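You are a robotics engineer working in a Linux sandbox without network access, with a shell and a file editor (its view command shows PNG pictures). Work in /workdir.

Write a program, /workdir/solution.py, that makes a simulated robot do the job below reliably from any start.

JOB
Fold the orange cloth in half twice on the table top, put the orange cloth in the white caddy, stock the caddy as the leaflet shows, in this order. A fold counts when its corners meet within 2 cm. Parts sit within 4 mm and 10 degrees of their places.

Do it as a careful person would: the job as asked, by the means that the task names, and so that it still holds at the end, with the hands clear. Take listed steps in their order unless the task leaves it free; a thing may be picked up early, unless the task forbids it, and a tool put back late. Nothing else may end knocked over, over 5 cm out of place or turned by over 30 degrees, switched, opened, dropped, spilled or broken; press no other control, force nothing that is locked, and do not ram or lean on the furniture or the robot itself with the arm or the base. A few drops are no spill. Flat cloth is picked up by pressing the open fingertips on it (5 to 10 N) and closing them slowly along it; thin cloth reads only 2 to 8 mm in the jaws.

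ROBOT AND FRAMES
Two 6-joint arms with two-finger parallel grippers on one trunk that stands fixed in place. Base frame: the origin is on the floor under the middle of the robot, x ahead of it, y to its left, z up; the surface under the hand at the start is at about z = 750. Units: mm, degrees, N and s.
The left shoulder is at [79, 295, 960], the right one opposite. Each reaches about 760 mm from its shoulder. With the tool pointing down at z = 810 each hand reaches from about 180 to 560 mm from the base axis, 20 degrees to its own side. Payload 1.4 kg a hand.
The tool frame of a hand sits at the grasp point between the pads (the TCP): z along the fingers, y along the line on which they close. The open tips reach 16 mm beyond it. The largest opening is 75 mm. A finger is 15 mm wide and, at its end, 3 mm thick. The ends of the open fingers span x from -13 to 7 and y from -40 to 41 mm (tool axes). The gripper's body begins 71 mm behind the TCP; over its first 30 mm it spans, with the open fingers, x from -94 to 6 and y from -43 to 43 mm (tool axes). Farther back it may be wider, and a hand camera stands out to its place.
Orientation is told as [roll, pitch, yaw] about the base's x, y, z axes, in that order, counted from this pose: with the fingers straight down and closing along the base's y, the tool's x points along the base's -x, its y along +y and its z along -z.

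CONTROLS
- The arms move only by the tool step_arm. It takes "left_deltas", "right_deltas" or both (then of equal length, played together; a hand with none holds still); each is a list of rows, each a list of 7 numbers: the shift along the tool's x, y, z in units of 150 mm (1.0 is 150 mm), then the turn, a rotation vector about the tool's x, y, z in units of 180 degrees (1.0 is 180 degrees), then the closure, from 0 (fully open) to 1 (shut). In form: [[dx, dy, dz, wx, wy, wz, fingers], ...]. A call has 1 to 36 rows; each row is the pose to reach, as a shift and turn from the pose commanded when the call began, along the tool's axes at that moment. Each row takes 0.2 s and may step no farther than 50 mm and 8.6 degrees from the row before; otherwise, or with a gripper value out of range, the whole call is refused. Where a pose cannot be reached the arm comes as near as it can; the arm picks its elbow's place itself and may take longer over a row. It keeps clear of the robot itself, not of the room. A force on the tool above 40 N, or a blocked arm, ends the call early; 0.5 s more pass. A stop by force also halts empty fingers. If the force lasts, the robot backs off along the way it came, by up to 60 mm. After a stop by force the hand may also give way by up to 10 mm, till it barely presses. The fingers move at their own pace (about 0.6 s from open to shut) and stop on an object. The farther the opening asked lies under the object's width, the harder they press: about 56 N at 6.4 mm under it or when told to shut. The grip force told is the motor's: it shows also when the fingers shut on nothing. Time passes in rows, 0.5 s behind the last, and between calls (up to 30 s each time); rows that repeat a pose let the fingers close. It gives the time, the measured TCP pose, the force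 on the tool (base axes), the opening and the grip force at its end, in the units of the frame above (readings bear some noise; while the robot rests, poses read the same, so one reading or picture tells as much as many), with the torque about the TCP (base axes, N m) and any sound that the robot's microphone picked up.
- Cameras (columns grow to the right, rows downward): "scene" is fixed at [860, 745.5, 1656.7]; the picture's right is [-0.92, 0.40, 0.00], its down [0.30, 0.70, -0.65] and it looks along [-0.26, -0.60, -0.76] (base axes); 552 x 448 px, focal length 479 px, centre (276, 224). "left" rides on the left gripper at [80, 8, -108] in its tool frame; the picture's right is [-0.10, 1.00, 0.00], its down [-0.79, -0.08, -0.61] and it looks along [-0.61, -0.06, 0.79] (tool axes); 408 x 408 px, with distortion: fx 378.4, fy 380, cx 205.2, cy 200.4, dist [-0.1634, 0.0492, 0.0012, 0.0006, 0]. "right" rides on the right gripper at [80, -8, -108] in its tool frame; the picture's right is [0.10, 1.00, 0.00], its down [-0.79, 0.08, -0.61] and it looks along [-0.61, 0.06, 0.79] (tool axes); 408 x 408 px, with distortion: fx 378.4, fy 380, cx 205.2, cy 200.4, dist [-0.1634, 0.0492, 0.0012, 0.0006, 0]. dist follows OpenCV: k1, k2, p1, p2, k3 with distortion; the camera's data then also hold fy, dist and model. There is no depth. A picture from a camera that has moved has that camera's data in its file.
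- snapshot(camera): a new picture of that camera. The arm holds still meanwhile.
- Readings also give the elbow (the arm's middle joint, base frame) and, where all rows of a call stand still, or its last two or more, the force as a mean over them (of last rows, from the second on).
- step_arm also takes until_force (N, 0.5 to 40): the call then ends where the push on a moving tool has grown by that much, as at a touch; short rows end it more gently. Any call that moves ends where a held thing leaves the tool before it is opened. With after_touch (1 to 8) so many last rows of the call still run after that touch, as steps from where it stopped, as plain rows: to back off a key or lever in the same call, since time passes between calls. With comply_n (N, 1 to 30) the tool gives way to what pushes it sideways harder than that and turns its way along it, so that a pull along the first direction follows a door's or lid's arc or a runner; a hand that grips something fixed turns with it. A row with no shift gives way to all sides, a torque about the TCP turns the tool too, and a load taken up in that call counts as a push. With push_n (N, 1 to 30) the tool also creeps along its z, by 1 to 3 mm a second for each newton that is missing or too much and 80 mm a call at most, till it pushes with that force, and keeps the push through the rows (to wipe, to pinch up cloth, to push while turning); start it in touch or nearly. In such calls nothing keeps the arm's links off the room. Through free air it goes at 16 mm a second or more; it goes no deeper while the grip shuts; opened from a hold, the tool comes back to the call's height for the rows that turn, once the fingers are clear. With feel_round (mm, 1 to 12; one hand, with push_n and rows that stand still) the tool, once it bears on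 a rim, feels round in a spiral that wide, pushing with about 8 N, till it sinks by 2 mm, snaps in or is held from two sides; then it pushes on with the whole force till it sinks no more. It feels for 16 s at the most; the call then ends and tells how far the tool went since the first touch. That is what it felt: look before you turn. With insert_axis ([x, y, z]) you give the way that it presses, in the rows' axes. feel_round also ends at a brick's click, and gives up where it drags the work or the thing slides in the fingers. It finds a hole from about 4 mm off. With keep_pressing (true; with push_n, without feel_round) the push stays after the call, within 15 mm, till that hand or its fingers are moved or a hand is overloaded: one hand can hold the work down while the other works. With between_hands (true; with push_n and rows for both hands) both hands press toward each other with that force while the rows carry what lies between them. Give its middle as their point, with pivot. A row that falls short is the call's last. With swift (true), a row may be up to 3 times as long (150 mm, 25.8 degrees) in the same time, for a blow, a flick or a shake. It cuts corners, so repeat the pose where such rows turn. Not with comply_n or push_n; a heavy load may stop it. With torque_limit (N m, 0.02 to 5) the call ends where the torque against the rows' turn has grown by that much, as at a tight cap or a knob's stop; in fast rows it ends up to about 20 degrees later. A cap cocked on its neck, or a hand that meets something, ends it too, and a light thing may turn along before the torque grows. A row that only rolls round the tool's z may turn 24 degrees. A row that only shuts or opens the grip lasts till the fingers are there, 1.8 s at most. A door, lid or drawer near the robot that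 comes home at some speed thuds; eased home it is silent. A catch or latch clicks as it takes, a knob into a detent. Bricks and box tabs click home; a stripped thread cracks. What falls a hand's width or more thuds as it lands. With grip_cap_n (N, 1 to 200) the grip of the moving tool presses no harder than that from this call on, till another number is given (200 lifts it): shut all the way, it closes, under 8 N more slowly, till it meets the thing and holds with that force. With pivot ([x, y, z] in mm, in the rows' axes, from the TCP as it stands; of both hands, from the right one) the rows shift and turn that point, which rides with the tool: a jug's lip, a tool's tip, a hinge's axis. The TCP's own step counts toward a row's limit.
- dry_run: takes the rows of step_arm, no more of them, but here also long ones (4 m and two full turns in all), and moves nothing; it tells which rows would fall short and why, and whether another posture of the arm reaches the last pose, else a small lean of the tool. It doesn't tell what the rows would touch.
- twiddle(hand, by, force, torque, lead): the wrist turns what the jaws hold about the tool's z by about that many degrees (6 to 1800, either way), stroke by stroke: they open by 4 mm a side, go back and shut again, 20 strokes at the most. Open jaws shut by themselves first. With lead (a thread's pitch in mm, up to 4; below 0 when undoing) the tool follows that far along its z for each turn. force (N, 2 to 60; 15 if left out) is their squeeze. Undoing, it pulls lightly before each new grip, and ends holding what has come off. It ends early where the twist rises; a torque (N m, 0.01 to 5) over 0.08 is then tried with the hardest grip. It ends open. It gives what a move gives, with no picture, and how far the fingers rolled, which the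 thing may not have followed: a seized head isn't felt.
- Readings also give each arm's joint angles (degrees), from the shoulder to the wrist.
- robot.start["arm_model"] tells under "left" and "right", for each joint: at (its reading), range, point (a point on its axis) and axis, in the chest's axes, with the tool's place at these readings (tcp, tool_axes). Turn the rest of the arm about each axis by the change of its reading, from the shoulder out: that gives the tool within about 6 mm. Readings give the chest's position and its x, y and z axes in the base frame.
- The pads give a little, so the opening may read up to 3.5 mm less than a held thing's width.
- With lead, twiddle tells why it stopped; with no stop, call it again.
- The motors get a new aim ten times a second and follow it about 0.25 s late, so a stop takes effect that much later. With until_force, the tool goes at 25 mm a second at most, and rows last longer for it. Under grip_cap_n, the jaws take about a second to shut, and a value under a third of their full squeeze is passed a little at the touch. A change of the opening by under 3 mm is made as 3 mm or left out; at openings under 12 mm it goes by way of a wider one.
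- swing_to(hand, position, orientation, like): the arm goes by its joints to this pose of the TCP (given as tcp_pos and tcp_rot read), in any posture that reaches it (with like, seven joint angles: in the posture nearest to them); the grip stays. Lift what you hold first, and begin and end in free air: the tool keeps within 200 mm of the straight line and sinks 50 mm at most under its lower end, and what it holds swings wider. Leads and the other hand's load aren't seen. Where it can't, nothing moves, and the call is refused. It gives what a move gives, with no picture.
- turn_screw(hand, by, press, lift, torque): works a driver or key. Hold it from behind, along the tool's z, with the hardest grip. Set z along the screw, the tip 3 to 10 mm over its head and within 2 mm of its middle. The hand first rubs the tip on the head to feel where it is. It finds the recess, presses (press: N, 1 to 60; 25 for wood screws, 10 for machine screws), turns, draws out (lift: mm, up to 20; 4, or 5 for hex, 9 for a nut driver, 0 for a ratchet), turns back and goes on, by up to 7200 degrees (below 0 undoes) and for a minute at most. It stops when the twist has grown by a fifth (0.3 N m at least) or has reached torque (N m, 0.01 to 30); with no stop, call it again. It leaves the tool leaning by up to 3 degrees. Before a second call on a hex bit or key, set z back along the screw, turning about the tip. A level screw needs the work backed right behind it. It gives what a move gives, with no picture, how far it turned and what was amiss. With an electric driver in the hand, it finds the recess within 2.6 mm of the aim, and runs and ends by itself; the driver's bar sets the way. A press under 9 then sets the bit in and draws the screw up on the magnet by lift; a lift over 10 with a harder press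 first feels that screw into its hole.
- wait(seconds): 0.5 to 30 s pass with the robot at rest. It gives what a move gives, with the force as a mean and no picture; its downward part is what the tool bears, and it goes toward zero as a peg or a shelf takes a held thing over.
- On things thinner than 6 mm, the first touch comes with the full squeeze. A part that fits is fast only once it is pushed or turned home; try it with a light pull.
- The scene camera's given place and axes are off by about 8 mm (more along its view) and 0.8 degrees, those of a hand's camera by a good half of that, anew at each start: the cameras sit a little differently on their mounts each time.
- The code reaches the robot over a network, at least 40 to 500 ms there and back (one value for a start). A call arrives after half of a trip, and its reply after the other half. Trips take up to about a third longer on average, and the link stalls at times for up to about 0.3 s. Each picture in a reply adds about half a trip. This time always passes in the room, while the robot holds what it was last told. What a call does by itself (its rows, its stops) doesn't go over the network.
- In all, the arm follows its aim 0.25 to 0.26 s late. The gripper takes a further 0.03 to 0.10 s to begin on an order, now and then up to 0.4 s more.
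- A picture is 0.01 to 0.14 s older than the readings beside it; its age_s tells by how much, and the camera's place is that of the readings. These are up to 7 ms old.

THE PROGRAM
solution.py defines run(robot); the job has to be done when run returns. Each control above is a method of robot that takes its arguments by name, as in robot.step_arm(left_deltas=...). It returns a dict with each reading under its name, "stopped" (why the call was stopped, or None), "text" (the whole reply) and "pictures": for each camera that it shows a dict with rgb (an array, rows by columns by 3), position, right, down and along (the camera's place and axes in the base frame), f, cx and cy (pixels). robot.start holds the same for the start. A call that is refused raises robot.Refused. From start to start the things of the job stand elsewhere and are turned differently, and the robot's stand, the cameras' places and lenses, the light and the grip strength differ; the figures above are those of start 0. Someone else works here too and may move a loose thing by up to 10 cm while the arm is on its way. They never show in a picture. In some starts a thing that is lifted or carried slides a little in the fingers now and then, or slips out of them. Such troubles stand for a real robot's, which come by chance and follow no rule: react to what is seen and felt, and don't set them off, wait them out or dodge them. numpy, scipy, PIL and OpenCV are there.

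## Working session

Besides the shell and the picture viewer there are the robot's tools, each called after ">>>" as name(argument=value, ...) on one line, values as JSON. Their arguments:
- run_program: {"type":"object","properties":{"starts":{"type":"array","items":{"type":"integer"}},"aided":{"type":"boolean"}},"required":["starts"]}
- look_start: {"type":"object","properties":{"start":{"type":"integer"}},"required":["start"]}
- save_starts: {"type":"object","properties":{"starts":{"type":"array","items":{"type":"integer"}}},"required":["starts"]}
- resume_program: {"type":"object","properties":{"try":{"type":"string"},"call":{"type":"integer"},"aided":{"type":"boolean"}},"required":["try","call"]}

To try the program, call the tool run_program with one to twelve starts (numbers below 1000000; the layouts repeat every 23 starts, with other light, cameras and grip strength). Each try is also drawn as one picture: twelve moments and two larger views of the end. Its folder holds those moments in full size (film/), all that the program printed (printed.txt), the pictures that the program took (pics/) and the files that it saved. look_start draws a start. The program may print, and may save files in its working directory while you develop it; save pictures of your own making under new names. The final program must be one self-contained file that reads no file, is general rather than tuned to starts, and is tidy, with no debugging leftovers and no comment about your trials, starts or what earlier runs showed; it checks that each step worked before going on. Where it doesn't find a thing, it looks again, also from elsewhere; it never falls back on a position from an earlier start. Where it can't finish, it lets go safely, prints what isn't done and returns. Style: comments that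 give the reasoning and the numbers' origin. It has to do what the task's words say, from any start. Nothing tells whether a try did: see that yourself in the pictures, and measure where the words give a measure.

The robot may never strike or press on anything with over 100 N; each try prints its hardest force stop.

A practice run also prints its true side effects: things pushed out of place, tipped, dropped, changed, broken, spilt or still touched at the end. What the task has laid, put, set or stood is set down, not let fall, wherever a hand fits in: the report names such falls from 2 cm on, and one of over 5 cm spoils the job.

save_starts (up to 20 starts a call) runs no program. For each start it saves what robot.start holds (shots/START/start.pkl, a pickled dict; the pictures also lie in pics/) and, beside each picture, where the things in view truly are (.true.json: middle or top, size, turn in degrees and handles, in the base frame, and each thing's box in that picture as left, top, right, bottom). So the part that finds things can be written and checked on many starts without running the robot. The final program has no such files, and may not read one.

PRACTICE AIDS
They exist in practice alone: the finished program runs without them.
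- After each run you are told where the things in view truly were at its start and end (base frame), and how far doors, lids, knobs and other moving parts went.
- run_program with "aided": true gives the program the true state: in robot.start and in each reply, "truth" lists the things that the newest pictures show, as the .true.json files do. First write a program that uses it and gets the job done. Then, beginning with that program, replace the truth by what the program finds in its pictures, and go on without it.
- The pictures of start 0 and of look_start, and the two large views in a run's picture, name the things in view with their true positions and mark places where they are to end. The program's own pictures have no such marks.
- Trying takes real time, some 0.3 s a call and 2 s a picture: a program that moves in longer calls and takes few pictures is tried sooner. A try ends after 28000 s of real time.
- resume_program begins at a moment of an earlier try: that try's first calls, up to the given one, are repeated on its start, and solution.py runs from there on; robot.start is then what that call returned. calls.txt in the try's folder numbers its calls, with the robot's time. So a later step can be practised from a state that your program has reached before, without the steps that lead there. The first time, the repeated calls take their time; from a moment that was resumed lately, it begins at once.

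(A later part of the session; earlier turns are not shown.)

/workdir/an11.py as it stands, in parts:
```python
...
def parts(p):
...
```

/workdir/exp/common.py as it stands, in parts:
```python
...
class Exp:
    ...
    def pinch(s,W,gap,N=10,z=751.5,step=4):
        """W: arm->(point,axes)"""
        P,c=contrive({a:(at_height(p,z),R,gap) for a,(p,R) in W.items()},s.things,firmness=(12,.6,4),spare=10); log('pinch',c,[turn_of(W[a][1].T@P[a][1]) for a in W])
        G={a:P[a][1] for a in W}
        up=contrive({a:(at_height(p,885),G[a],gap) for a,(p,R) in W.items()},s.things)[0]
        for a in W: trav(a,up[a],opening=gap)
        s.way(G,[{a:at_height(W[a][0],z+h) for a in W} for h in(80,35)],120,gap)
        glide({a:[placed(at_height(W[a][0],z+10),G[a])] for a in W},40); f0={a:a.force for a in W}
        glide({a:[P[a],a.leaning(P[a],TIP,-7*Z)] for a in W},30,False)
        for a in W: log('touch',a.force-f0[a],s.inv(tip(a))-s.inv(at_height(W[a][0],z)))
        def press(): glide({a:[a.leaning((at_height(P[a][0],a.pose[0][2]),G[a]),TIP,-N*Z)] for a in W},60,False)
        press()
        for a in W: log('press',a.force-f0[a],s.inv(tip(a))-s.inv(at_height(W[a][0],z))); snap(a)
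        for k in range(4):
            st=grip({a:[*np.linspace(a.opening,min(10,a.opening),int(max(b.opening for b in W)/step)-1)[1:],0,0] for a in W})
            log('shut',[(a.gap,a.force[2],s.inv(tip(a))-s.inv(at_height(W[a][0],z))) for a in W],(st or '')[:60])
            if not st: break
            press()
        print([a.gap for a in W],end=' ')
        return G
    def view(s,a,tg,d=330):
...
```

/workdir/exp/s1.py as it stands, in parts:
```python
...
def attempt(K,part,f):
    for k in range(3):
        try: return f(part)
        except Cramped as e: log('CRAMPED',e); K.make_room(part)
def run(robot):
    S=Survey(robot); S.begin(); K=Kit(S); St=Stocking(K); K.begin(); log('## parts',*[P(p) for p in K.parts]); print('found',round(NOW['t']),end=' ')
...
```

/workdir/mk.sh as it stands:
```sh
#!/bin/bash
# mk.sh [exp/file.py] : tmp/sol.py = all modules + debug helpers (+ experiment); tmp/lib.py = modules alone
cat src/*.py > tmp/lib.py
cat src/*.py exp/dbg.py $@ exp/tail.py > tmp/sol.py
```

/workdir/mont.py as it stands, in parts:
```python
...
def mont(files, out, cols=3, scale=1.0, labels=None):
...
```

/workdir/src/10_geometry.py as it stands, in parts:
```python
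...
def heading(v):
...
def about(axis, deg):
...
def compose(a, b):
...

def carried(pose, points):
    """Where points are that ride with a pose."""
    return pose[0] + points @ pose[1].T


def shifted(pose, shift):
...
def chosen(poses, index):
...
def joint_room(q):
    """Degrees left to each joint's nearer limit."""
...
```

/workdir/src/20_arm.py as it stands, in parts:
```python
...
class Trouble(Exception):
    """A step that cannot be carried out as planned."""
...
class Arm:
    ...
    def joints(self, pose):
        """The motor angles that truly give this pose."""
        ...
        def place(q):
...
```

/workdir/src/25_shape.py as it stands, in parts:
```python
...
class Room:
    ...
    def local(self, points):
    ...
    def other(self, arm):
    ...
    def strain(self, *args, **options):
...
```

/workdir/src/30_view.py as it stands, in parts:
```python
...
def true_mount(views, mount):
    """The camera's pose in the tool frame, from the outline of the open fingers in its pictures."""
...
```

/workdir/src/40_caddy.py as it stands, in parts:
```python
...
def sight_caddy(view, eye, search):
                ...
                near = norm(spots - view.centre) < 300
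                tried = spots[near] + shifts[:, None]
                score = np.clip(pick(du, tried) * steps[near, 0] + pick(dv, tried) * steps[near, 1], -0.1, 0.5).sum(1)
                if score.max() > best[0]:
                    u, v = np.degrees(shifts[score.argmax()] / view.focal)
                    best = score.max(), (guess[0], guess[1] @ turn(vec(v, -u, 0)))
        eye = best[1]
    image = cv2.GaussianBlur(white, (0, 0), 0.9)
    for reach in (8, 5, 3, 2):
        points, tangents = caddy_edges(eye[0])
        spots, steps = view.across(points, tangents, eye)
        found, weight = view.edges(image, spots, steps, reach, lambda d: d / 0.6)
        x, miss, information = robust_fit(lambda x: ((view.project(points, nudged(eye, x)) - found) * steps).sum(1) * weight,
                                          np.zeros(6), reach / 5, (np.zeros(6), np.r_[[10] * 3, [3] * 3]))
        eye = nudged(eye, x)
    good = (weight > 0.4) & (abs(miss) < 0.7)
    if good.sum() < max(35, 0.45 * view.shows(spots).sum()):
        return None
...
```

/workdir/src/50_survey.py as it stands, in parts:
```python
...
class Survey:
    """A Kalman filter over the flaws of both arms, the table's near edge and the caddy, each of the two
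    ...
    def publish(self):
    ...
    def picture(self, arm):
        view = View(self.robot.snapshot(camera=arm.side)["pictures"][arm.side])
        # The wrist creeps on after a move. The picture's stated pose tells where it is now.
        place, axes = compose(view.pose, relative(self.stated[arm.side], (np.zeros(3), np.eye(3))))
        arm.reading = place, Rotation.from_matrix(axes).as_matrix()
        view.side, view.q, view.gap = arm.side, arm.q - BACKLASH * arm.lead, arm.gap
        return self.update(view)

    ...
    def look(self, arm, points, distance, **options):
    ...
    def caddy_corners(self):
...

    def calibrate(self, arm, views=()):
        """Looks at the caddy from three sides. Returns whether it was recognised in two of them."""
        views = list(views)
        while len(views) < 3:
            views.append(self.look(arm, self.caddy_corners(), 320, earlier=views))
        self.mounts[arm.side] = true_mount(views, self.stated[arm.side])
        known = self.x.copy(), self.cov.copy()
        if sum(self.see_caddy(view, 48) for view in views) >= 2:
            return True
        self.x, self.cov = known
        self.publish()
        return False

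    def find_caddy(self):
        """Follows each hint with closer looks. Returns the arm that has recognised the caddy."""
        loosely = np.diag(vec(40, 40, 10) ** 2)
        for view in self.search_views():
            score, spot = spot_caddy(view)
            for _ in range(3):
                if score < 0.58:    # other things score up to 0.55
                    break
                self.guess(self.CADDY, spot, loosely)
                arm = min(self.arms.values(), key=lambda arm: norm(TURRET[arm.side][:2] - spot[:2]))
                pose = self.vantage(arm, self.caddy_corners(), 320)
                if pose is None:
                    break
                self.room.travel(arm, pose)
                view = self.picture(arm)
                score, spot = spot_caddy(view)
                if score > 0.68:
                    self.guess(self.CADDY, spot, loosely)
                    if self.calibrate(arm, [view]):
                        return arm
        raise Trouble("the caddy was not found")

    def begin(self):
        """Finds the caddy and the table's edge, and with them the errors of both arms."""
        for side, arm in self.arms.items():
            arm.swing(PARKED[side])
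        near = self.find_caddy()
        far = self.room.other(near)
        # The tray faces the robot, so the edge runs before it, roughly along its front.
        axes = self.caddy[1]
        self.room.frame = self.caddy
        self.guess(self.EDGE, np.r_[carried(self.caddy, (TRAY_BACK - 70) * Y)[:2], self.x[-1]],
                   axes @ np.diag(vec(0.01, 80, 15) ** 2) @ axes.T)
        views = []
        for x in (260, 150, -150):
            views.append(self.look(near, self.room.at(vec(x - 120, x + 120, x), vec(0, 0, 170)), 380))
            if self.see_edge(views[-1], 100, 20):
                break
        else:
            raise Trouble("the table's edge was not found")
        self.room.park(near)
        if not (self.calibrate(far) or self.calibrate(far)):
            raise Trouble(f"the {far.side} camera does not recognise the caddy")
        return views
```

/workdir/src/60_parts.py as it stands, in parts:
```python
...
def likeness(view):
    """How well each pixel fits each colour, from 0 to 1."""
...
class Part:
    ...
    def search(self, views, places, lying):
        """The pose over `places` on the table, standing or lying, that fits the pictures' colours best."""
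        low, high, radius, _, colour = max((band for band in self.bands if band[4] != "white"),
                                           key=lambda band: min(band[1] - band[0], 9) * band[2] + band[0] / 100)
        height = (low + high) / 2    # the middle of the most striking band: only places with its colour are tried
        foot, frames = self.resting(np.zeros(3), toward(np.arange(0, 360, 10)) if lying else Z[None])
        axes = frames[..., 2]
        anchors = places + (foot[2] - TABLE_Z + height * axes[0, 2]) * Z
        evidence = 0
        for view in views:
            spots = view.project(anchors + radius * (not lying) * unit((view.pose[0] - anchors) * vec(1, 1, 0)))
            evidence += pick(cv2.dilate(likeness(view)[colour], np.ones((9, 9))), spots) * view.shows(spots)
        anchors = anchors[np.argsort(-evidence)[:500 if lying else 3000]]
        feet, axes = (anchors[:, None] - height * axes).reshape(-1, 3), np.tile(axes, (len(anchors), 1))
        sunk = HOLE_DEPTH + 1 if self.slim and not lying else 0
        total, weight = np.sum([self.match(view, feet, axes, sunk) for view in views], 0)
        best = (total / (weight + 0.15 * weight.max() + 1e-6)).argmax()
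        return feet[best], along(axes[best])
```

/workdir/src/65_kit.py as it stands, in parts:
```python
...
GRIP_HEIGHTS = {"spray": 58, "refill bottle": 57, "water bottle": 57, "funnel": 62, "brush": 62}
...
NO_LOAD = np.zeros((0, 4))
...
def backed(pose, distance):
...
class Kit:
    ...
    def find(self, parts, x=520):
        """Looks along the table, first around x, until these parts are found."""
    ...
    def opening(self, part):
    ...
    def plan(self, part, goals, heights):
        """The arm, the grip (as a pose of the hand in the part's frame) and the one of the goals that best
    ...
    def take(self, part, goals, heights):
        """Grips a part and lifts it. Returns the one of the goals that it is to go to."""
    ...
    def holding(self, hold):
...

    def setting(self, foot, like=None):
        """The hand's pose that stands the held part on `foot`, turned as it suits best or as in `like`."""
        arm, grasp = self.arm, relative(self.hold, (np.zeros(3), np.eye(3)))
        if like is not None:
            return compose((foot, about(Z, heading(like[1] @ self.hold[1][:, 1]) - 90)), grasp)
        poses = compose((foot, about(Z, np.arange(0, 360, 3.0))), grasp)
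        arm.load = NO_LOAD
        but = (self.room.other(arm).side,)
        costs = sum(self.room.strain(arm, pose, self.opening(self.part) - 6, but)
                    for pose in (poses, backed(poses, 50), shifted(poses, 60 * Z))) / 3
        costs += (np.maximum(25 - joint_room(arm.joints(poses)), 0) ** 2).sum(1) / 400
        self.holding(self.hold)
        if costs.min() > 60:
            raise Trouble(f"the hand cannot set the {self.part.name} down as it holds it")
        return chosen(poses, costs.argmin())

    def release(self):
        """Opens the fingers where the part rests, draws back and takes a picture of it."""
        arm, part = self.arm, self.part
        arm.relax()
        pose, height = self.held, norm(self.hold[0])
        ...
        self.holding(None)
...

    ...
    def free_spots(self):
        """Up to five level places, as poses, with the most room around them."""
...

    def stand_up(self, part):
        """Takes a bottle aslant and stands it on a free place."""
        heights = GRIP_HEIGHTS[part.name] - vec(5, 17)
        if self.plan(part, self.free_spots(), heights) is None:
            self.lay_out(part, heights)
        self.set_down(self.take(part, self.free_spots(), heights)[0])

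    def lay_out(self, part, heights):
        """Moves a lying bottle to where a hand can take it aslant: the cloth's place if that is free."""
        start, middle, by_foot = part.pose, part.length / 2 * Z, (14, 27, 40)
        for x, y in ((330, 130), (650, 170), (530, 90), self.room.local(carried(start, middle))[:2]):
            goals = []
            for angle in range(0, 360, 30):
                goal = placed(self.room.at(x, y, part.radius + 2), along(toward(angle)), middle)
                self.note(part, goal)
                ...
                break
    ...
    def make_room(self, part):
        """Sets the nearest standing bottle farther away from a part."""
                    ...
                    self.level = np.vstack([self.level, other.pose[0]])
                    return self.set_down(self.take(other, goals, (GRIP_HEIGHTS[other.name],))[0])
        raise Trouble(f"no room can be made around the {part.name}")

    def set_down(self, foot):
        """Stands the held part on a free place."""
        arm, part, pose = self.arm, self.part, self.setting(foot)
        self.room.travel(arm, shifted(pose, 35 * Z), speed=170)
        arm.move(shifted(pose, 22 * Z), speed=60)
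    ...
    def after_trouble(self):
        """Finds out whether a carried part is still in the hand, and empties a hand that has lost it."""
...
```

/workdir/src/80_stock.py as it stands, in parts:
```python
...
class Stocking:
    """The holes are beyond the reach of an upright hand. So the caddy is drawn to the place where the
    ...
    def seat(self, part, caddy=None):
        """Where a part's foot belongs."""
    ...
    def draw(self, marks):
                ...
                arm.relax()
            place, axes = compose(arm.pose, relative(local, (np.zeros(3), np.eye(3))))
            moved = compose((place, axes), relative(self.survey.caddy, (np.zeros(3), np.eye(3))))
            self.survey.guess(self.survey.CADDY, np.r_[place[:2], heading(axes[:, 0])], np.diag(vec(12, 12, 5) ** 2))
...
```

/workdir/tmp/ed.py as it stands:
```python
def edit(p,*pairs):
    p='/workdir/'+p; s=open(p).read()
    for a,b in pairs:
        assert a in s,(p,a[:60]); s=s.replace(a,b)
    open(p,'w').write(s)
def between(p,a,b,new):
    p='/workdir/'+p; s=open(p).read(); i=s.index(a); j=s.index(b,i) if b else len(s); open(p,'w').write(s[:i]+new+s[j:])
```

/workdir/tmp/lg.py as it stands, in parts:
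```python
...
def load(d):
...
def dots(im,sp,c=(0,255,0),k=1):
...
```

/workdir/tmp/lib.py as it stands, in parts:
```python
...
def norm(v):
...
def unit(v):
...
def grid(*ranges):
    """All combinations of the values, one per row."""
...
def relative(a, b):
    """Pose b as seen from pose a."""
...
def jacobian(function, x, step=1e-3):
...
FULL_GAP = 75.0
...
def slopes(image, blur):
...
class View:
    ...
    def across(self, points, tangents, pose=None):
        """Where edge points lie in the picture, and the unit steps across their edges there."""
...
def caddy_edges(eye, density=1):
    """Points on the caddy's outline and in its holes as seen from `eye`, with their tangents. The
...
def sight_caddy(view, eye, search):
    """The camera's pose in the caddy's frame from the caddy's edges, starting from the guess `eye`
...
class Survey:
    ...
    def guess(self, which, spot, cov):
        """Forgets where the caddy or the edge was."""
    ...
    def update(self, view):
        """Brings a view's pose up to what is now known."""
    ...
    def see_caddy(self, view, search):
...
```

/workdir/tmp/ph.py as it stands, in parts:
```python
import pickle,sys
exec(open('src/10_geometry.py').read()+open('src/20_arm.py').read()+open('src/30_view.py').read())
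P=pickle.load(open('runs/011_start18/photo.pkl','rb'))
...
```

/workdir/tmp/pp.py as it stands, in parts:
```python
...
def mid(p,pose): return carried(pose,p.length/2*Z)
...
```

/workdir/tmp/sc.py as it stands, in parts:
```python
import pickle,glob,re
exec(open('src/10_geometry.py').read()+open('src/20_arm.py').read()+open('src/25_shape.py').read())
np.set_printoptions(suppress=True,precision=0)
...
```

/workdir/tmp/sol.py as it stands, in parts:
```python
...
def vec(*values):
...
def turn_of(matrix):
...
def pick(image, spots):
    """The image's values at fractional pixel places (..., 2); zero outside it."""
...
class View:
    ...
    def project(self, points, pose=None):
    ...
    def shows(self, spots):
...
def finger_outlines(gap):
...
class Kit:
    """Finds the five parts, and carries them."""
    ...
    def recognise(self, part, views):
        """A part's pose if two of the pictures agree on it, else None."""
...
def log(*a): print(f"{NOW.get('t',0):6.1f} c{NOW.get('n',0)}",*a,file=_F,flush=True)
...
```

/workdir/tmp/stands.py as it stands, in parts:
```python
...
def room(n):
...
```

View /workdir/tmp/a.png

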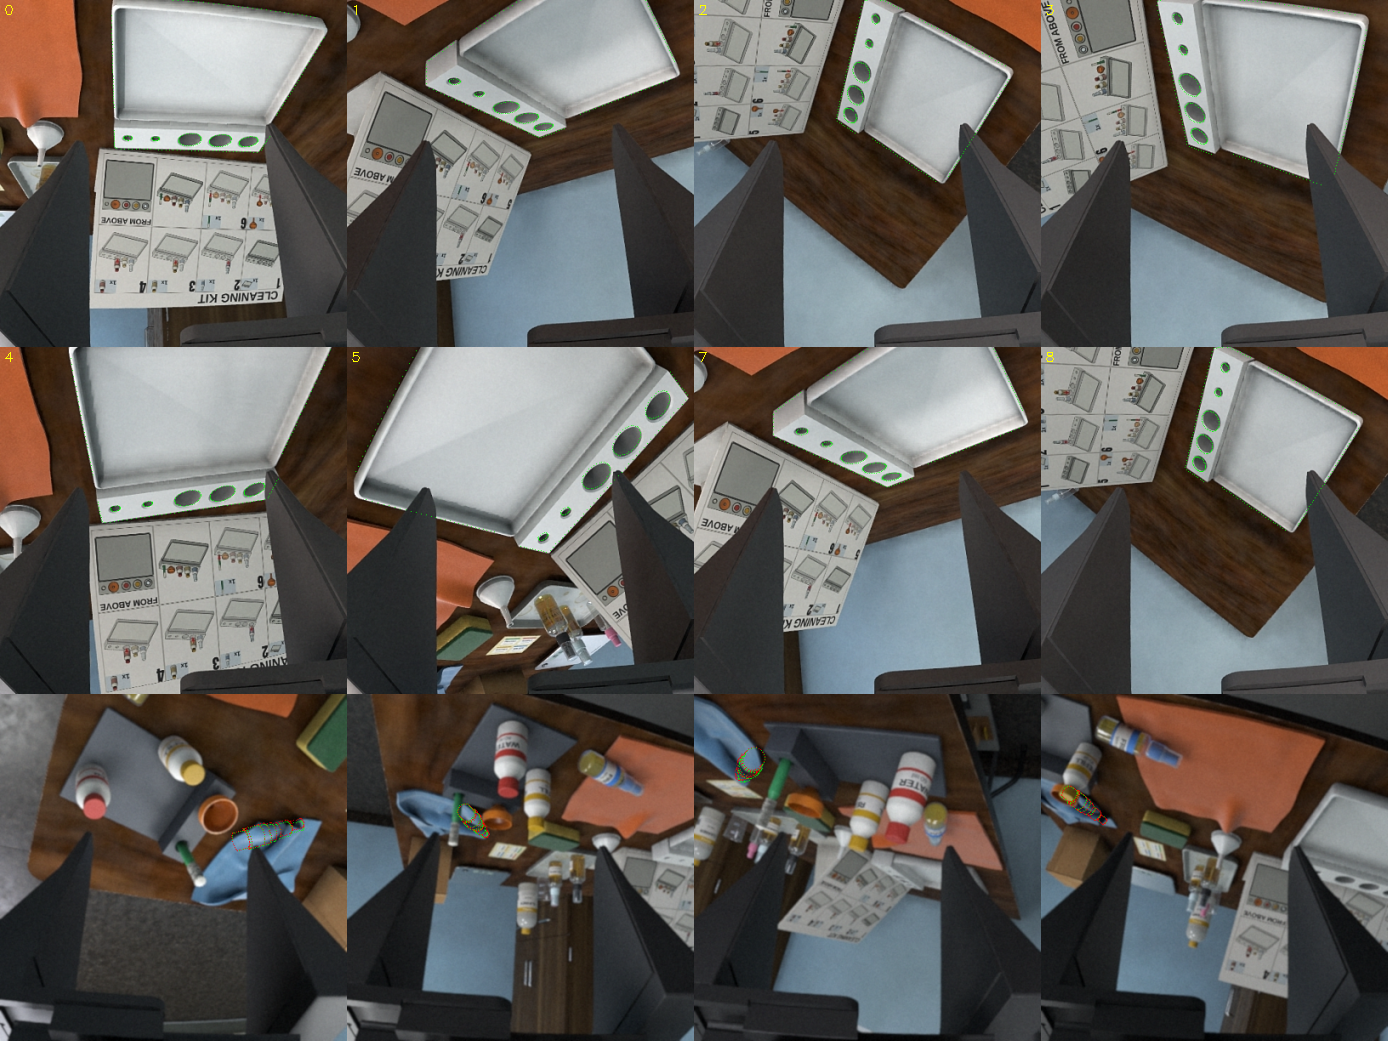

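```bash
cd /workdir; cat > tmp/e.py <<'E'
from ed import *
edit('src/60_parts.py',("""            evidence += pick(cv2.dilate(likeness(view)[colour], np.ones((9, 9))), spots) * view.shows(spots)
""","""            # The part's other colours have to be near it.
            near = [cv2.dilate(likeness(view)[c], np.ones((9 if c == colour else 29,) * 2)) for *_, c in self.bands]
            evidence += pick(near[0] * 0 + np.min(near, 0), spots) * view.shows(spots)
""".replace("near[0] * 0 + ","")))
E
cd tmp; python e.py; cd ..; ./mk.sh; cat > tmp/t22.py <<'E'
from pp import *
ims=[];lb=[]
D=load('025_start2304')
class Rb: start=pickle.load(open(f'/workdir/shots/4/start.pkl','rb'))
st=(vec(80,8,-108),D['mounts']['left'][1])
for I in ((0,1,2),(3,4,5),(6,7,8),(10,11,12)):
    V=[D['pics'][i]['view'] for i in I]; m=D['pics'][I[-1]+1]['mounts']['left']; print(m[0],turn_of(m[1]@D['pics'][0]['mounts']['left'][1].T))
    im=cv2.resize(bgr(V[0]),None,fx=2,fy=2)
    for o in finger_outlines(75):
        dots(im,V[0].project(np.vstack([np.linspace(a,b,12) for a,b in zip(o[:-1],o[1:])]),m),(0,255,0),2)
    ims.append(np.clip(im[200:]*1.5,0,255).astype(np.uint8)); lb.append(str(I))
mont(ims,'/workdir/tmp/a.png',2,.85,lb)
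D=load('025_start2306'); k=2306
class Rb: start=pickle.load(open(f'/workdir/shots/{k%23}/start.pkl','rb'))
S=Survey(Rb); S.room.frame=D['frame']; K=Kit(S); S.x=D['pics'][8]['x']; S.publish(); p=K.parts[0]
V=[D['pics'][i]['view'] for i in (7,8,9,10)]
for n in (2,3,4):
    r=K.recognise(p,V[:n]); print(r and S.room.local(mid(p,r)))
E
cd tmp; python t22.py
```

```text
[ 72.3   7.3 -94.1] [ 0. -0. -0.]
[  79.7    8.  -109.8] [ 0.  0. -0.]
[ 73.1   7.2 -96.9] [ 0. -0. -0.]
[  78.8    7.8 -108.2] [-0.1 -0.   0.1]
None
None
[382.7  79.9  17.5]
```

View /workdir/tmp/a.png

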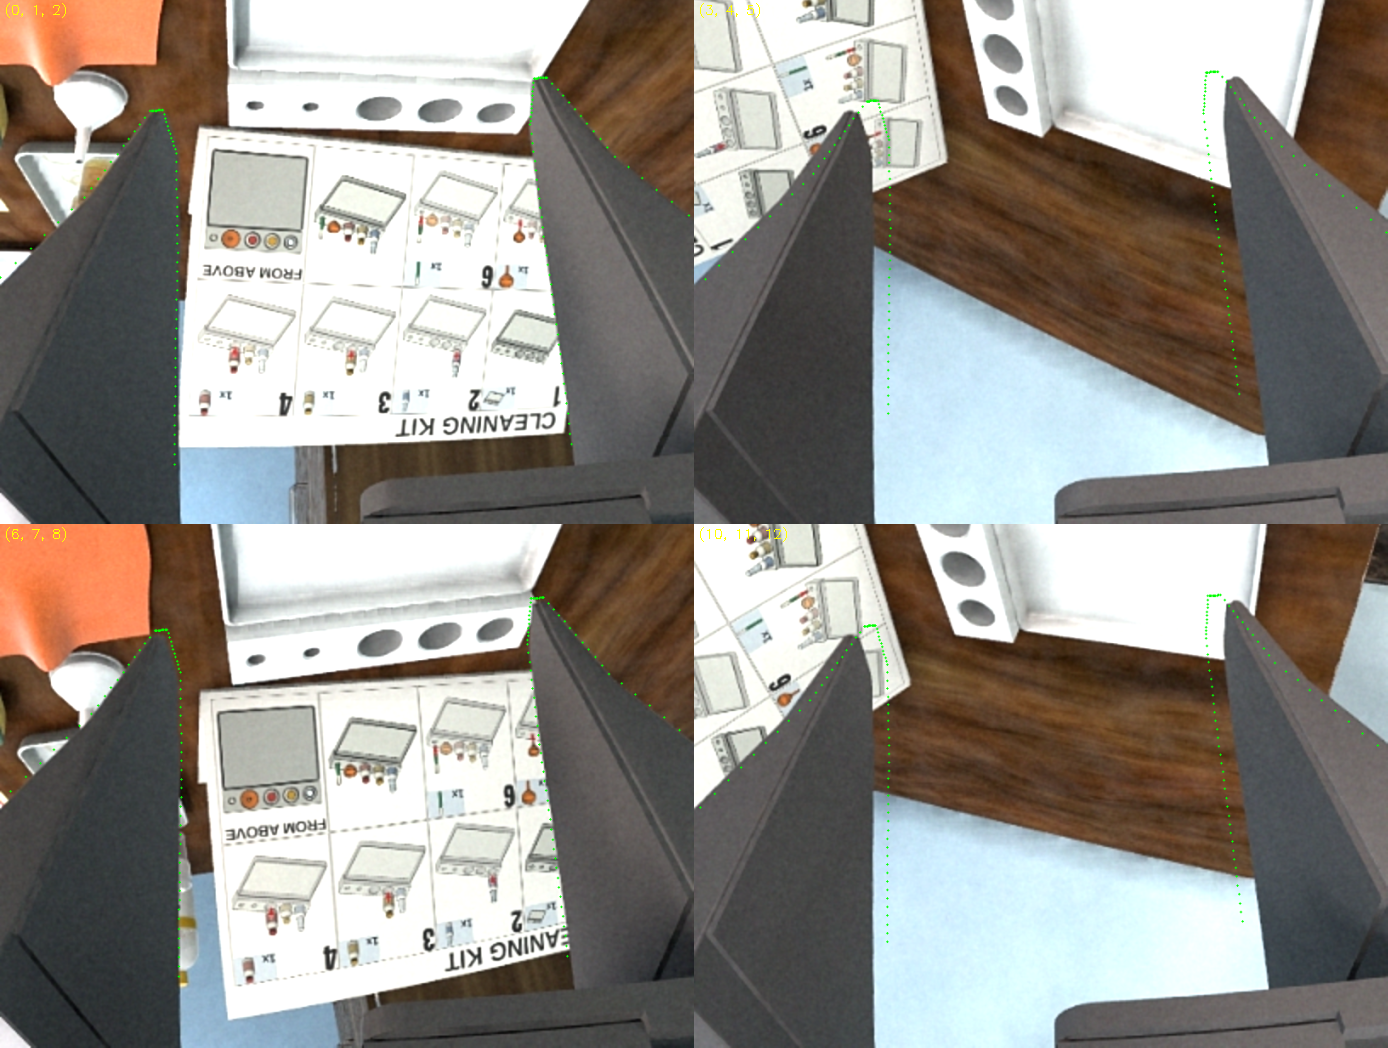

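```bash
cd /workdir; cat > tmp/t22.py <<'E'
from pp import *
import lib
D=load('025_start2304')
st=D['pics'][0]['mounts']['left']; print(st)
def score(views,mount):
    points, tangents = [], []
    for outline in finger_outlines(FULL_GAP):
        for a, b, n, first in zip(outline[:-1], outline[1:], (8, 10, 1, 4, 5, 5, 5), (0.4, 0, 0, 0, 0, 0, 0)):
            points.append(a + (first + (1 - first) * (np.arange(n) + 0.5) / n)[:, None] * (b - a))
            tangents.append(np.tile(unit(b - a), (n, 1)))
    points, tangents = np.vstack(points), np.vstack(tangents)
    lens, axes = views[0], mount[1]
    steps = lens.across(points, tangents, mount)[1]
    shifts = grid(range(-12, 13), range(-12, 13), range(-24, 25, 2)) @ axes.T
    tried = lens.project(points - shifts[:, None], mount)
    score = 0
    for view in views[:3]:
        du, dv = slopes(view.tone, 2.0)
        score += np.minimum(norm(pick(du, tried) * steps[:, :1] + pick(dv, tried) * steps[:, 1:]), 0.5).sum(1)
    o=np.argsort(-score)[:400:60]; print([(round(score[i]),(mount[0]+shifts[i]).round()) for i in o])
    t=norm(mount[0]+shifts-vec(72.3,7.3,-94.1))<2.5; print('truth',score[t].max())
for I in ((0,1,2),(3,4,5),(6,7,8),(10,11,12)):
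    score([D['pics'][i]['view'] for i in I],st)
class Rb: start=pickle.load(open(f'/workdir/shots/4/start.pkl','rb'))
S=Survey(Rb); S.mounts['left']=D['pics'][3]['mounts']['left']; S.guess(S.CADDY,D['pics'][1]['x'][-3:],np.diag(vec(40,40,10)**2))
f=Survey.fuse
def fuse(s,view,misses,noise,limit):
    miss,slope=jacobian(misses,s.x); print('miss',miss,'chi',miss@np.linalg.inv(slope@s.cov@slope.T+noise)@miss); return f(s,view,misses,noise,limit)
Survey.fuse=fuse
for i in (0,1,2,3,4,5,6,7,8,10,11,12): print(i,S.see_caddy(D['pics'][i]['view'],48))
print(S.x[:18],S.x[-3:])
E
cd tmp; python t22.py
```

```text
(array([  79.2,    8. , -107.7]), array([[-0.1, -0.8, -0.6],
       [ 1. , -0.1, -0.1],
       [-0. , -0.6,  0.8]]))
[(99, array([ 73.,   7., -95.])), (64, array([  80.,   12., -106.])), (61, array([  88.,   18., -123.])), (60, array([ 76.,   7., -98.])), (58, array([  75.,    6., -101.])), (57, array([  90.,   19., -129.])), (56, array([  89.,    1., -121.]))]
truth 99.3258056871453
[(102, array([ 73.,   7., -95.])), (69, array([  77.,   10., -102.])), (66, array([  88.,   17., -118.])), (64, array([  74.,    5., -102.])), (63, array([  88.,   18., -120.])), (61, array([ 68.,   9., -86.])), (60, array([  84.,   13., -109.]))]
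truth 101.63049372171855
[(100, array([ 73.,   7., -95.])), (65, array([  80.,    4., -108.])), (62, array([  76.,    6., -105.])), (60, array([  79.,    5., -103.])), (58, array([ 72.,   8., -93.])), (57, array([  77.,    9., -102.])), (56, array([  90.,    0., -128.]))]
truth 99.92412438973108
[(104, array([ 73.,   7., -95.])), (71, array([ 71.,   8., -96.])), (68, array([  78.,   11., -101.])), (66, array([  79.,   10., -106.])), (65, array([  84.,   15., -116.])), (64, array([  76.,    7., -105.])), (62, array([  68.,    7., -101.]))]
truth 103.74245012805171
miss [ -3.2 -22.1  -8.2   0.   -1.    0.9] chi 1.7137557568415027
0 True
miss [ 10.4 -43.2   8.8   3.1  -1.4  -1. ] chi 105.12050311676936
1 False
miss [  2.1 -46.   15.7   2.1  -2.2  -1.4] chi 162.85538627160733
2 False
miss [  4.1 -39.4  13.2   2.   -1.7  -1.3] chi 191.50640509214418
3 False
miss [  5.8 -33.6   3.4   2.1  -0.4  -0.6] chi 239.51387959831473
4 False
miss [  7.8 -29.7   5.7   1.9  -0.3  -0.6] chi 216.81356098000495
5 False
miss [ 14.8 -10.2  11.1  -0.2   0.6   0.8] chi 108.19504650881647
6 False
miss [ 10.  -43.8   8.7   3.1  -1.5  -1. ] chi 108.90896763352256
7 False
miss [  3.  -46.5  14.5   2.1  -2.   -1.4] chi 164.16250324199206
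8 False
miss [  6.8 -43.8  13.3   2.5  -1.5  -1. ] chi 109.65164134003066
10 False
miss [11.  -5.3 17.4 -1.4  0.5  0.2] chi 122.3222185917565
11 False
miss [ -5.5 -20.5   8.9  -0.1  -0.5  -1.2] chi 76.04299895527512
12 True
[-0.2 -0.6 -0.4  0.5 -1.7  0.5  6.7  5.8  0.9 -1.2  1.2 -0.4  0.1 -0.3  0.2 -1.7 -0.5 -0.1] [709.9 194.5 229.1]
```

```bash
cd /workdir; cat > tmp/t22.py <<'E'
from pp import *
import lib
D=load('025_start2304')
class Rb: start=pickle.load(open(f'/workdir/shots/4/start.pkl','rb'))
S=Survey(Rb); S.mounts['left']=D['pics'][3]['mounts']['left']; S.guess(S.CADDY,D['pics'][1]['x'][-3:],np.diag(vec(40,40,10)**2))
f=Survey.fuse
def fuse(s,view,misses,noise,limit):
    miss,slope=jacobian(misses,s.x); print('miss',miss,'sd',np.sqrt(np.diag(noise)).round(2),'chi',round(miss@np.linalg.inv(slope@s.cov@slope.T+noise)@miss)); return f(s,view,misses,noise,limit)
Survey.fuse=fuse
ims=[]
for i in (0,6,4,1):
    v=S.update(D['pics'][i]['view']); eye,inf=sight_caddy(v,relative(S.caddy,v.pose),48); im=cv2.resize(bgr(v),None,fx=2,fy=2); dots(im,v.project(caddy_edges(eye[0],1)[0],eye),(0,0,255),2); ims.append(im[:500])
mont(ims,'/workdir/tmp/a.png',2,.85,['']*4)
for i in (1,2,3,4,5,7,8,10,11,12,0,6): print(i,S.see_caddy(D['pics'][i]['view'],48))
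print(S.x[:18],S.x[-3:])
E
cd tmp; python t22.py
```

```text
miss [  5.8 -61.5   1.8   2.8  -2.2  -0. ] sd [0.9 1.2 1.  0.1 0.1 0.1] chi 6
1 True
miss [-6.4  3.4  3.  -0.8 -1.4 -0.2] sd [1.2 1.8 1.4 0.2 0.2 0.1] chi 6
2 True
miss [ 0.3  0.2 -0.9  0.1  0.1 -0. ] sd [0.9 1.2 1.2 0.2 0.1 0.1] chi 1
3 True
miss [ 1.4  0.4 -1.3 -0.2  0.3  0. ] sd [1.  1.3 1.  0.2 0.1 0.1] chi 3
4 True
miss [ 1.1  1.5  1.1 -0.4  0.1  0.1] sd [1.3 1.  1.  0.2 0.1 0.2] chi 2
5 True
miss [-0.5 -1.8  0.2  0.1 -0.1 -0.1] sd [0.9 1.2 1.  0.1 0.1 0.1] chi 2
7 True
miss [-0.1  0.2  0.  -0.1 -0.  -0. ] sd [1.2 1.8 1.4 0.2 0.2 0.1] chi 0
8 True
miss [-0.9 -2.6  2.   0.2 -0.1 -0.1] sd [1.5 2.2 2.1 0.2 0.2 0.2] chi 2
10 True
miss [ 2.6  0.9 -0.1  0.   0.2  0. ] sd [1.2 0.8 1.1 0.1 0.1 0.1] chi 4
11 True
miss [-0.3  0.3  2.6 -0.3  0.1 -0.1] sd [1.  0.9 1.2 0.1 0.1 0.1] chi 4
12 True
miss [-0.4  0.2 -0.4  0.  -0.1  0. ] sd [1.2 0.9 1.1 0.1 0.1 0.1] chi 1
0 True
miss [ 1.2  0.8 -0.3 -0.   0.2  0.2] sd [1.8 0.9 1.2 0.1 0.2 0.2] chi 2
6 True
[-0.   0.4 -0.   1.  -0.7  2.5 -0.3  1.7 -2.4  0.2 -0.3  1.3  0.3 -0.2 -1.2  0.2 -0.4 -0. ] [684.3 180.9 225. ]
```

```bash
cd /workdir; cat > tmp/e.py <<'E'
from ed import *
edit('src/30_view.py',("""    lens, axes = views[0], mount[1]
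""","""    lens, axes = copy.copy(views[0]), mount[1]
    lens.clear = np.ones_like(lens.clear)
"""))
between('src/50_survey.py','    def calibrate(','    def find_caddy(','''    def calibrate(self, arm, views=()):
        """Looks at the caddy from several sides. Returns whether three of the pictures agree on it."""
        views, known = list(views), (self.x.copy(), self.cov.copy())
        for count in (3, 4, 5):
            while len(views) < count:
                views.append(self.look(arm, self.caddy_corners(), 320, earlier=views))
            self.mounts[arm.side] = true_mount(views, self.stated[arm.side])
            for first in range(count):    # a poor fit in the picture taken first would bar the others
                if sum(self.see_caddy(view, 48) for view in views[first:] + views[:first]) >= 3:
                    return True
                self.x, self.cov = copy.deepcopy(known)
                self.publish()
        return False

''')
edit('src/50_survey.py',("if not (self.calibrate(far) or self.calibrate(far)):","if not self.calibrate(far):"))
edit('src/40_caddy.py',("for reach in (8, 5, 3, 2):\n        points, tangents = caddy_edges","for reach in (8, 8, 5, 3, 2):\n        points, tangents = caddy_edges"))
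E
cd tmp; python e.py; cd ..; ./mk.sh; grep -n "def calibrate" -A16 src/50_survey.py | head -20; cat > tmp/t22.py <<'E'
from pp import *
for d in sorted(glob.glob('/workdir/runs/025_*')+glob.glob('/workdir/runs/022_*')):
    D=load(d); k=int(d.split('start')[1]); out=[]
    for side in ('left','right'):
        V=[e['view'] for e in D['pics'] if e['view'].side==side and e['view'].gap>74]
        st=D['pics'][0]['mounts'][side]; a=true_mount(V[:3],st); b=true_mount(V[-3:],st)
        out.append(f"{side[0]} old-new {D['mounts'][side][0]-a[0]} new-new {b[0]-a[0]} n{len(V)}")
    print(k,*out)
E
cd tmp; python t22.py
```

```text
196:    def calibrate(self, arm, views=()):
197-        """Looks at the caddy from several sides. Returns whether three of the pictures agree on it."""
198-        views, known = list(views), (self.x.copy(), self.cov.copy())
199-        for count in (3, 4, 5):
200-            while len(views) < count:
201-                views.append(self.look(arm, self.caddy_corners(), 320, earlier=views))
202-            self.mounts[arm.side] = true_mount(views, self.stated[arm.side])
203-            for first in range(count):    # a poor fit in the picture taken first would bar the others
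204-                if sum(self.see_caddy(view, 48) for view in views[first:] + views[:first]) >= 3:
205-                    return True
206-                self.x, self.cov = copy.deepcopy(known)
207-                self.publish()
208-        return False
209-
210-    def find_caddy(self):
211-        """Follows each hint with closer looks. Returns the arm that has recognised the caddy."""
212-        loosely = np.diag(vec(40, 40, 10) ** 2)
230 l old-new [-2.8  0.5 -5.4] new-new [ 0.1  0.2 -0.1] n7 r old-new [-2.4 -0.2 -1.3] new-new [-0.2  0.4  0.3] n10
254 l old-new [-3.9  2.3  0.7] new-new [ 0.1  0.3 -0.2] n14 r old-new [-0.4 -0.6 -0.7] new-new [-0.1  0.1 -0. ] n9
278 l old-new [-0.4  2.1  2.2] new-new [0. 0. 0.] n3 r old-new [-1.9  2.  -5.8] new-new [0. 0. 0.] n2
302 l old-new [-1.4  0.5 -2. ] new-new [ 0.1  0.  -0.1] n7 r old-new [ 3.7 -2.5 -5.7] new-new [-0.2  0.1  0.1] n10
326 l old-new [-2.2 -0.   1.5] new-new [ 0.1  0.1 -0. ] n7 r old-new [-4.6  2.8  1.3] new-new [-0.1 -0.   0.1] n10
350 l old-new [5.4 5.1 0.4] new-new [ 0.2  0.1 -0.1] n9 r old-new [ 3.8 -3.9  0.1] new-new [0. 0. 0.] n2
374 l old-new [2.2 2.2 4.2] new-new [ 0.1 -0.1 -0.1] n6 r old-new [ 2.   0.9 -2.3] new-new [0. 0. 0.] n2
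398 l old-new [-0.1  0.1 -0.2] new-new [ 0.  -0.1 -0.1] n7 r old-new [ 1.1  0.5 -2.5] new-new [-0.1  0.1 -0. ] n10
422 l old-new [ 0.4  0.3 -0.2] new-new [ 0.1  0.  -0.3] n7 r old-new [ 0. -0. -0.] new-new [0.  0.1 0.2] n11
446 l old-new [-3.1 -0.5  4. ] new-new [-0.1  0.4 -0.4] n7 r old-new [ 0.4  0.1 -0.6] new-new [-0.   0.1 -0.1] n10
470 l old-new [ 0.2  1.4 -3.1] new-new [-0.   0.1 -0.3] n7 r old-new [1.2 0.  0.7] new-new [ 0.1  0.  -0. ] n10
494 l old-new [  9.4  -2.2 -14.2] new-new [ 0.   0.  -0.2] n7 r old-new [ 0.2  0.  -0.3] new-new [-0.   0.1 -0.1] n10
2300 l old-new [-6.4  3.2 -0.3] new-new [-0.   0.  -0.2] n11 r old-new [ 1.3  0.7 -2.1] new-new [-0.1 -0.   0. ] n5
2304 l old-new [  5.5   0.9 -13.3] new-new [-0.2  0.1 -0.2] n18 r old-new [-0.1  0.  -0.2] new-new [0.1 0.  0. ] n6
2305 l old-new [-1.6  1.5  5.1] new-new [-0.  -0.2 -0. ] n5 r old-new [-2.5 -1.  -4.2] new-new [-0.   0.1 -0.1] n5
2306 l old-new [ 2.2  1.3 -3.9] new-new [-0.1  0.  -0.1] n6 r old-new [ 0.1 -0.3 -0.6] new-new [ 0.1 -0.3 -0.1] n10
2307 l old-new [-0.2  0.1  0.1] new-new [ 0.1  0.  -0.2] n11 r old-new [-0.9  0.1  1.6] new-new [-0.  -0.1 -0.3] n6
2309 l old-new [-1.6 -1.6  0.9] new-new [ 0.  -0.1 -0. ] n10 r old-new [-2.7  0.2 -0. ] new-new [-0.  -0.1  0. ] n6
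2311 l old-new [-5.4 -2.5  9.2] new-new [0. 0. 0.] n4 r old-new [-0.1 -0.1 -0.4] new-new [-0.1  0.1 -0.4] n8
2313 l old-new [  5.7  -1.7 -10. ] new-new [ 0.  -0.1 -0.4] n11 r old-new [ 1.4  0.1 -6.2] new-new [0. 0. 0.] n3
2314 l old-new [-0.2  0.4 -0.6] new-new [-0.1  0.2 -0.3] n10 r old-new [  8.2   2.2 -12.5] new-new [-0.1  0.1 -0.2] n11
2316 l old-new [-0.1  0.4 -0.7] new-new [ 0.3 -0.  -0.7] n11 r old-new [ 2.7 -0.9 -3.5] new-new [ 0.1  0.1 -0.4] n10
2319 l old-new [ 0.1  1.3 -5.7] new-new [ 0.1 -0.1 -0.5] n9 r old-new [-0.3 -0.2  0.9] new-new [-0.1 -0.1 -0. ] n7
2321 l old-new [-1.   0.   0.9] new-new [ 0.  -0.1  0. ] n16 r old-new [-4.4  1.9 -3.3] new-new [0.  0.1 0.1] n4
```

```bash
cd /workdir; cat > tmp/e.py <<'E'
from ed import *
between('src/65_kit.py','    def stand_up(','    def lay_out(','''    def stand_up(self, part):
        """Takes a lying bottle aslant and stands it on a free place."""
        goals, heights = self.free_spots(), GRIP_HEIGHTS[part.name] - vec(5, 17)
        if self.part is None:
            if part.pose is None:
                self.find([part])
            if part.upright:
                return
            if self.plan(part, goals, heights) is None:
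                self.lay_out(part, heights)
            goals = [self.take(part, self.free_spots(), heights)]
        self.set_down(goals)

''')
edit('src/65_kit.py',("return self.set_down(self.take(other, goals, (GRIP_HEIGHTS[other.name],))[0])","return self.set_down([self.take(other, goals, (GRIP_HEIGHTS[other.name],))])"),
('''    def set_down(self, foot):
        """Stands the held part on a free place."""
        arm, part, pose = self.arm, self.part, self.setting(foot)
''','''    def set_down(self, goals):
        """Stands the held part on the one of these free places that suits the hand best."""
        arm, part = self.arm, self.part
        foot = min((goal[0] for goal in goals), key=lambda foot: self.settings(foot)[1].min())
        pose = self.setting(foot)
'''))
between('src/65_kit.py','    def setting(','    def release(','''    def settings(self, foot):
        """The hand's poses all around that stand the held part on `foot`, and how ill each suits it."""
        arm = self.arm
        poses = compose((foot, about(Z, np.arange(0, 360, 3.0))), inverted(self.hold))
        arm.load = NO_LOAD
        but = (self.room.other(arm).side,)
        costs = sum(self.room.strain(arm, pose, self.opening(self.part) - 6, but)
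                    for pose in (poses, backed(poses, 50), shifted(poses, 60 * Z))) / 3
        self.holding(self.hold)
        return poses, costs + (np.maximum(25 - joint_room(arm.joints(poses)), 0) ** 2).sum(1) / 400

    def setting(self, foot, like=None):
        """The hand's pose that stands the held part on `foot`, turned as it suits best or as in `like`."""
        if like is not None:
            return compose((foot, about(Z, heading(like[1] @ self.hold[1][:, 1]) - 90)), inverted(self.hold))
        poses, costs = self.settings(foot)
        if costs.min() > 60:
            raise Trouble(f"the hand cannot set the {self.part.name} down as it holds it")
        return chosen(poses, costs.argmin())

''')
edit('src/10_geometry.py',('''def carried(pose, points):''','''def inverted(pose):
    return -pose[0] @ pose[1], pose[1].T


def carried(pose, points):'''))
edit('src/80_stock.py',("relative(local, (np.zeros(3), np.eye(3)))","inverted(local)"),("relative(self.survey.caddy, (np.zeros(3), np.eye(3)))","inverted(self.survey.caddy)"))
edit('src/50_survey.py',("relative(self.stated[arm.side], (np.zeros(3), np.eye(3)))","inverted(self.stated[arm.side])"))
edit('exp/s1.py',("""    for k in range(3):
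        try: return f(part)
        except Cramped as e: log('CRAMPED',e); K.make_room(part)
""","""    for k in range(4):
        try: return f(part)
        except Cramped as e: log('CRAMPED',e); print('[cramped]',end=' '); K.make_room(part)
        except Trouble as e: log('TROUBLE',traceback.format_exc()); print(f'[{e}]',end=' '); K.after_trouble()
    raise Trouble('gave up')
"""))
E
cd tmp; python e.py; cd ..; ./mk.sh exp/s1.py; cat >> exp/fakes.py <<'E'
Stocking.sight_seat=lambda s,p,v,pose:s.seat(p)
E
python fake.py 0 4 7 9 11 13
```

```text
found 13 drawn 62 [the spray could not be gripped] [the spray could not be gripped] [the spray could not be gripped] [the spray could not be gripped] CRASH Trouble('gave up')
0 time 315 cpu 5.7
found 13 up 40 drawn 91 [the spray could not be gripped] [the spray could not be gripped] [the spray could not be gripped] [the spray could not be gripped] CRASH Trouble('gave up')
4 time 343 cpu 5.5
found 12 [the spray could not be gripped] [the spray could not be gripped] [the spray could not be gripped] [the spray could not be gripped] CRASH Trouble('gave up')
7 time 251 cpu 24.2
found 14 up 78 drawn 122 [the spray could not be gripped] [the spray could not be gripped] [the spray could not be gripped] [the spray could not be gripped] CRASH Trouble('gave up')
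9 time 371 cpu 13.2
found 14 [cramped] [the spray could not be gripped] [the spray could not be gripped] [the spray could not be gripped] CRASH Trouble('gave up')
11 time 233 cpu 22.5
found 14 up 42 drawn 90 [the left arm cannot reach [443.  23. 884.]] [the spray could not be gripped] [the spray could not be gripped] [the spray could not be gripped] CRASH Trouble('gave up')
13 time 279 cpu 4.7
```

```bash
cd /workdir; grep -h "grip_cap_n': [14]" runs/025_*/log.txt | sed 's/.*grip \[/[/' | sort | uniq -c | head -30; sed -i 's/a.gap=2\*P\[0\].radius_at.*/a.gap=2*P[0].radius-1.5/' exp/fakes.py;  python fake.py 0 4 7 9 11 13
```

```text
      1 [('l', 0, 44.2)] {'grip_cap_n': 15} 
      1 [('r', 0, 44.4)] {'grip_cap_n': 15} 
found 13 drawn 62 spr 95 ref 123 wat 152 [the left arm cannot reach [388. -98. 837.]] fun 193 bru 227 back 247 [ 0.7  0.7 -0.1]
0 time 250 cpu 2.7
found 13 up 40 drawn 91 spr 119 ref 145 wat 178 fun 206 bru 234 back 262 [-1.4 -2.8 -0.1]
4 time 265 cpu 2.9
found 12 [the spray could not be gripped] [the spray could not be gripped] [the spray could not be gripped] [the spray could not be gripped] CRASH Trouble('gave up')
7 time 275 cpu 10.9
found 14 up 78 drawn 122 spr 150 [the right arm cannot reach [ 309. -189.  872.]] ref 186 wat 216 fun 245 bru 274 back 302 [-0.5 -0.9  0.1]
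9 time 305 cpu 8.9
found 14 [cramped] [the right hand has no clear way] [the right hand has no clear way] [the right hand has no clear way] CRASH Trouble('gave up')
11 time 152 cpu 24.9
found 14 up 42 drawn 90 [the left arm cannot reach [443.  23. 884.]] spr 118 [the left arm cannot reach [371.  12. 863.]] ref 149 wat 173 [the left arm cannot reach [518.  96. 839.]] fun 203 [the left arm cannot reach [494.  16. 885.]] bru 231 back 254 [-1.9 -1.1  0.2]
13 time 256 cpu 3.7
```

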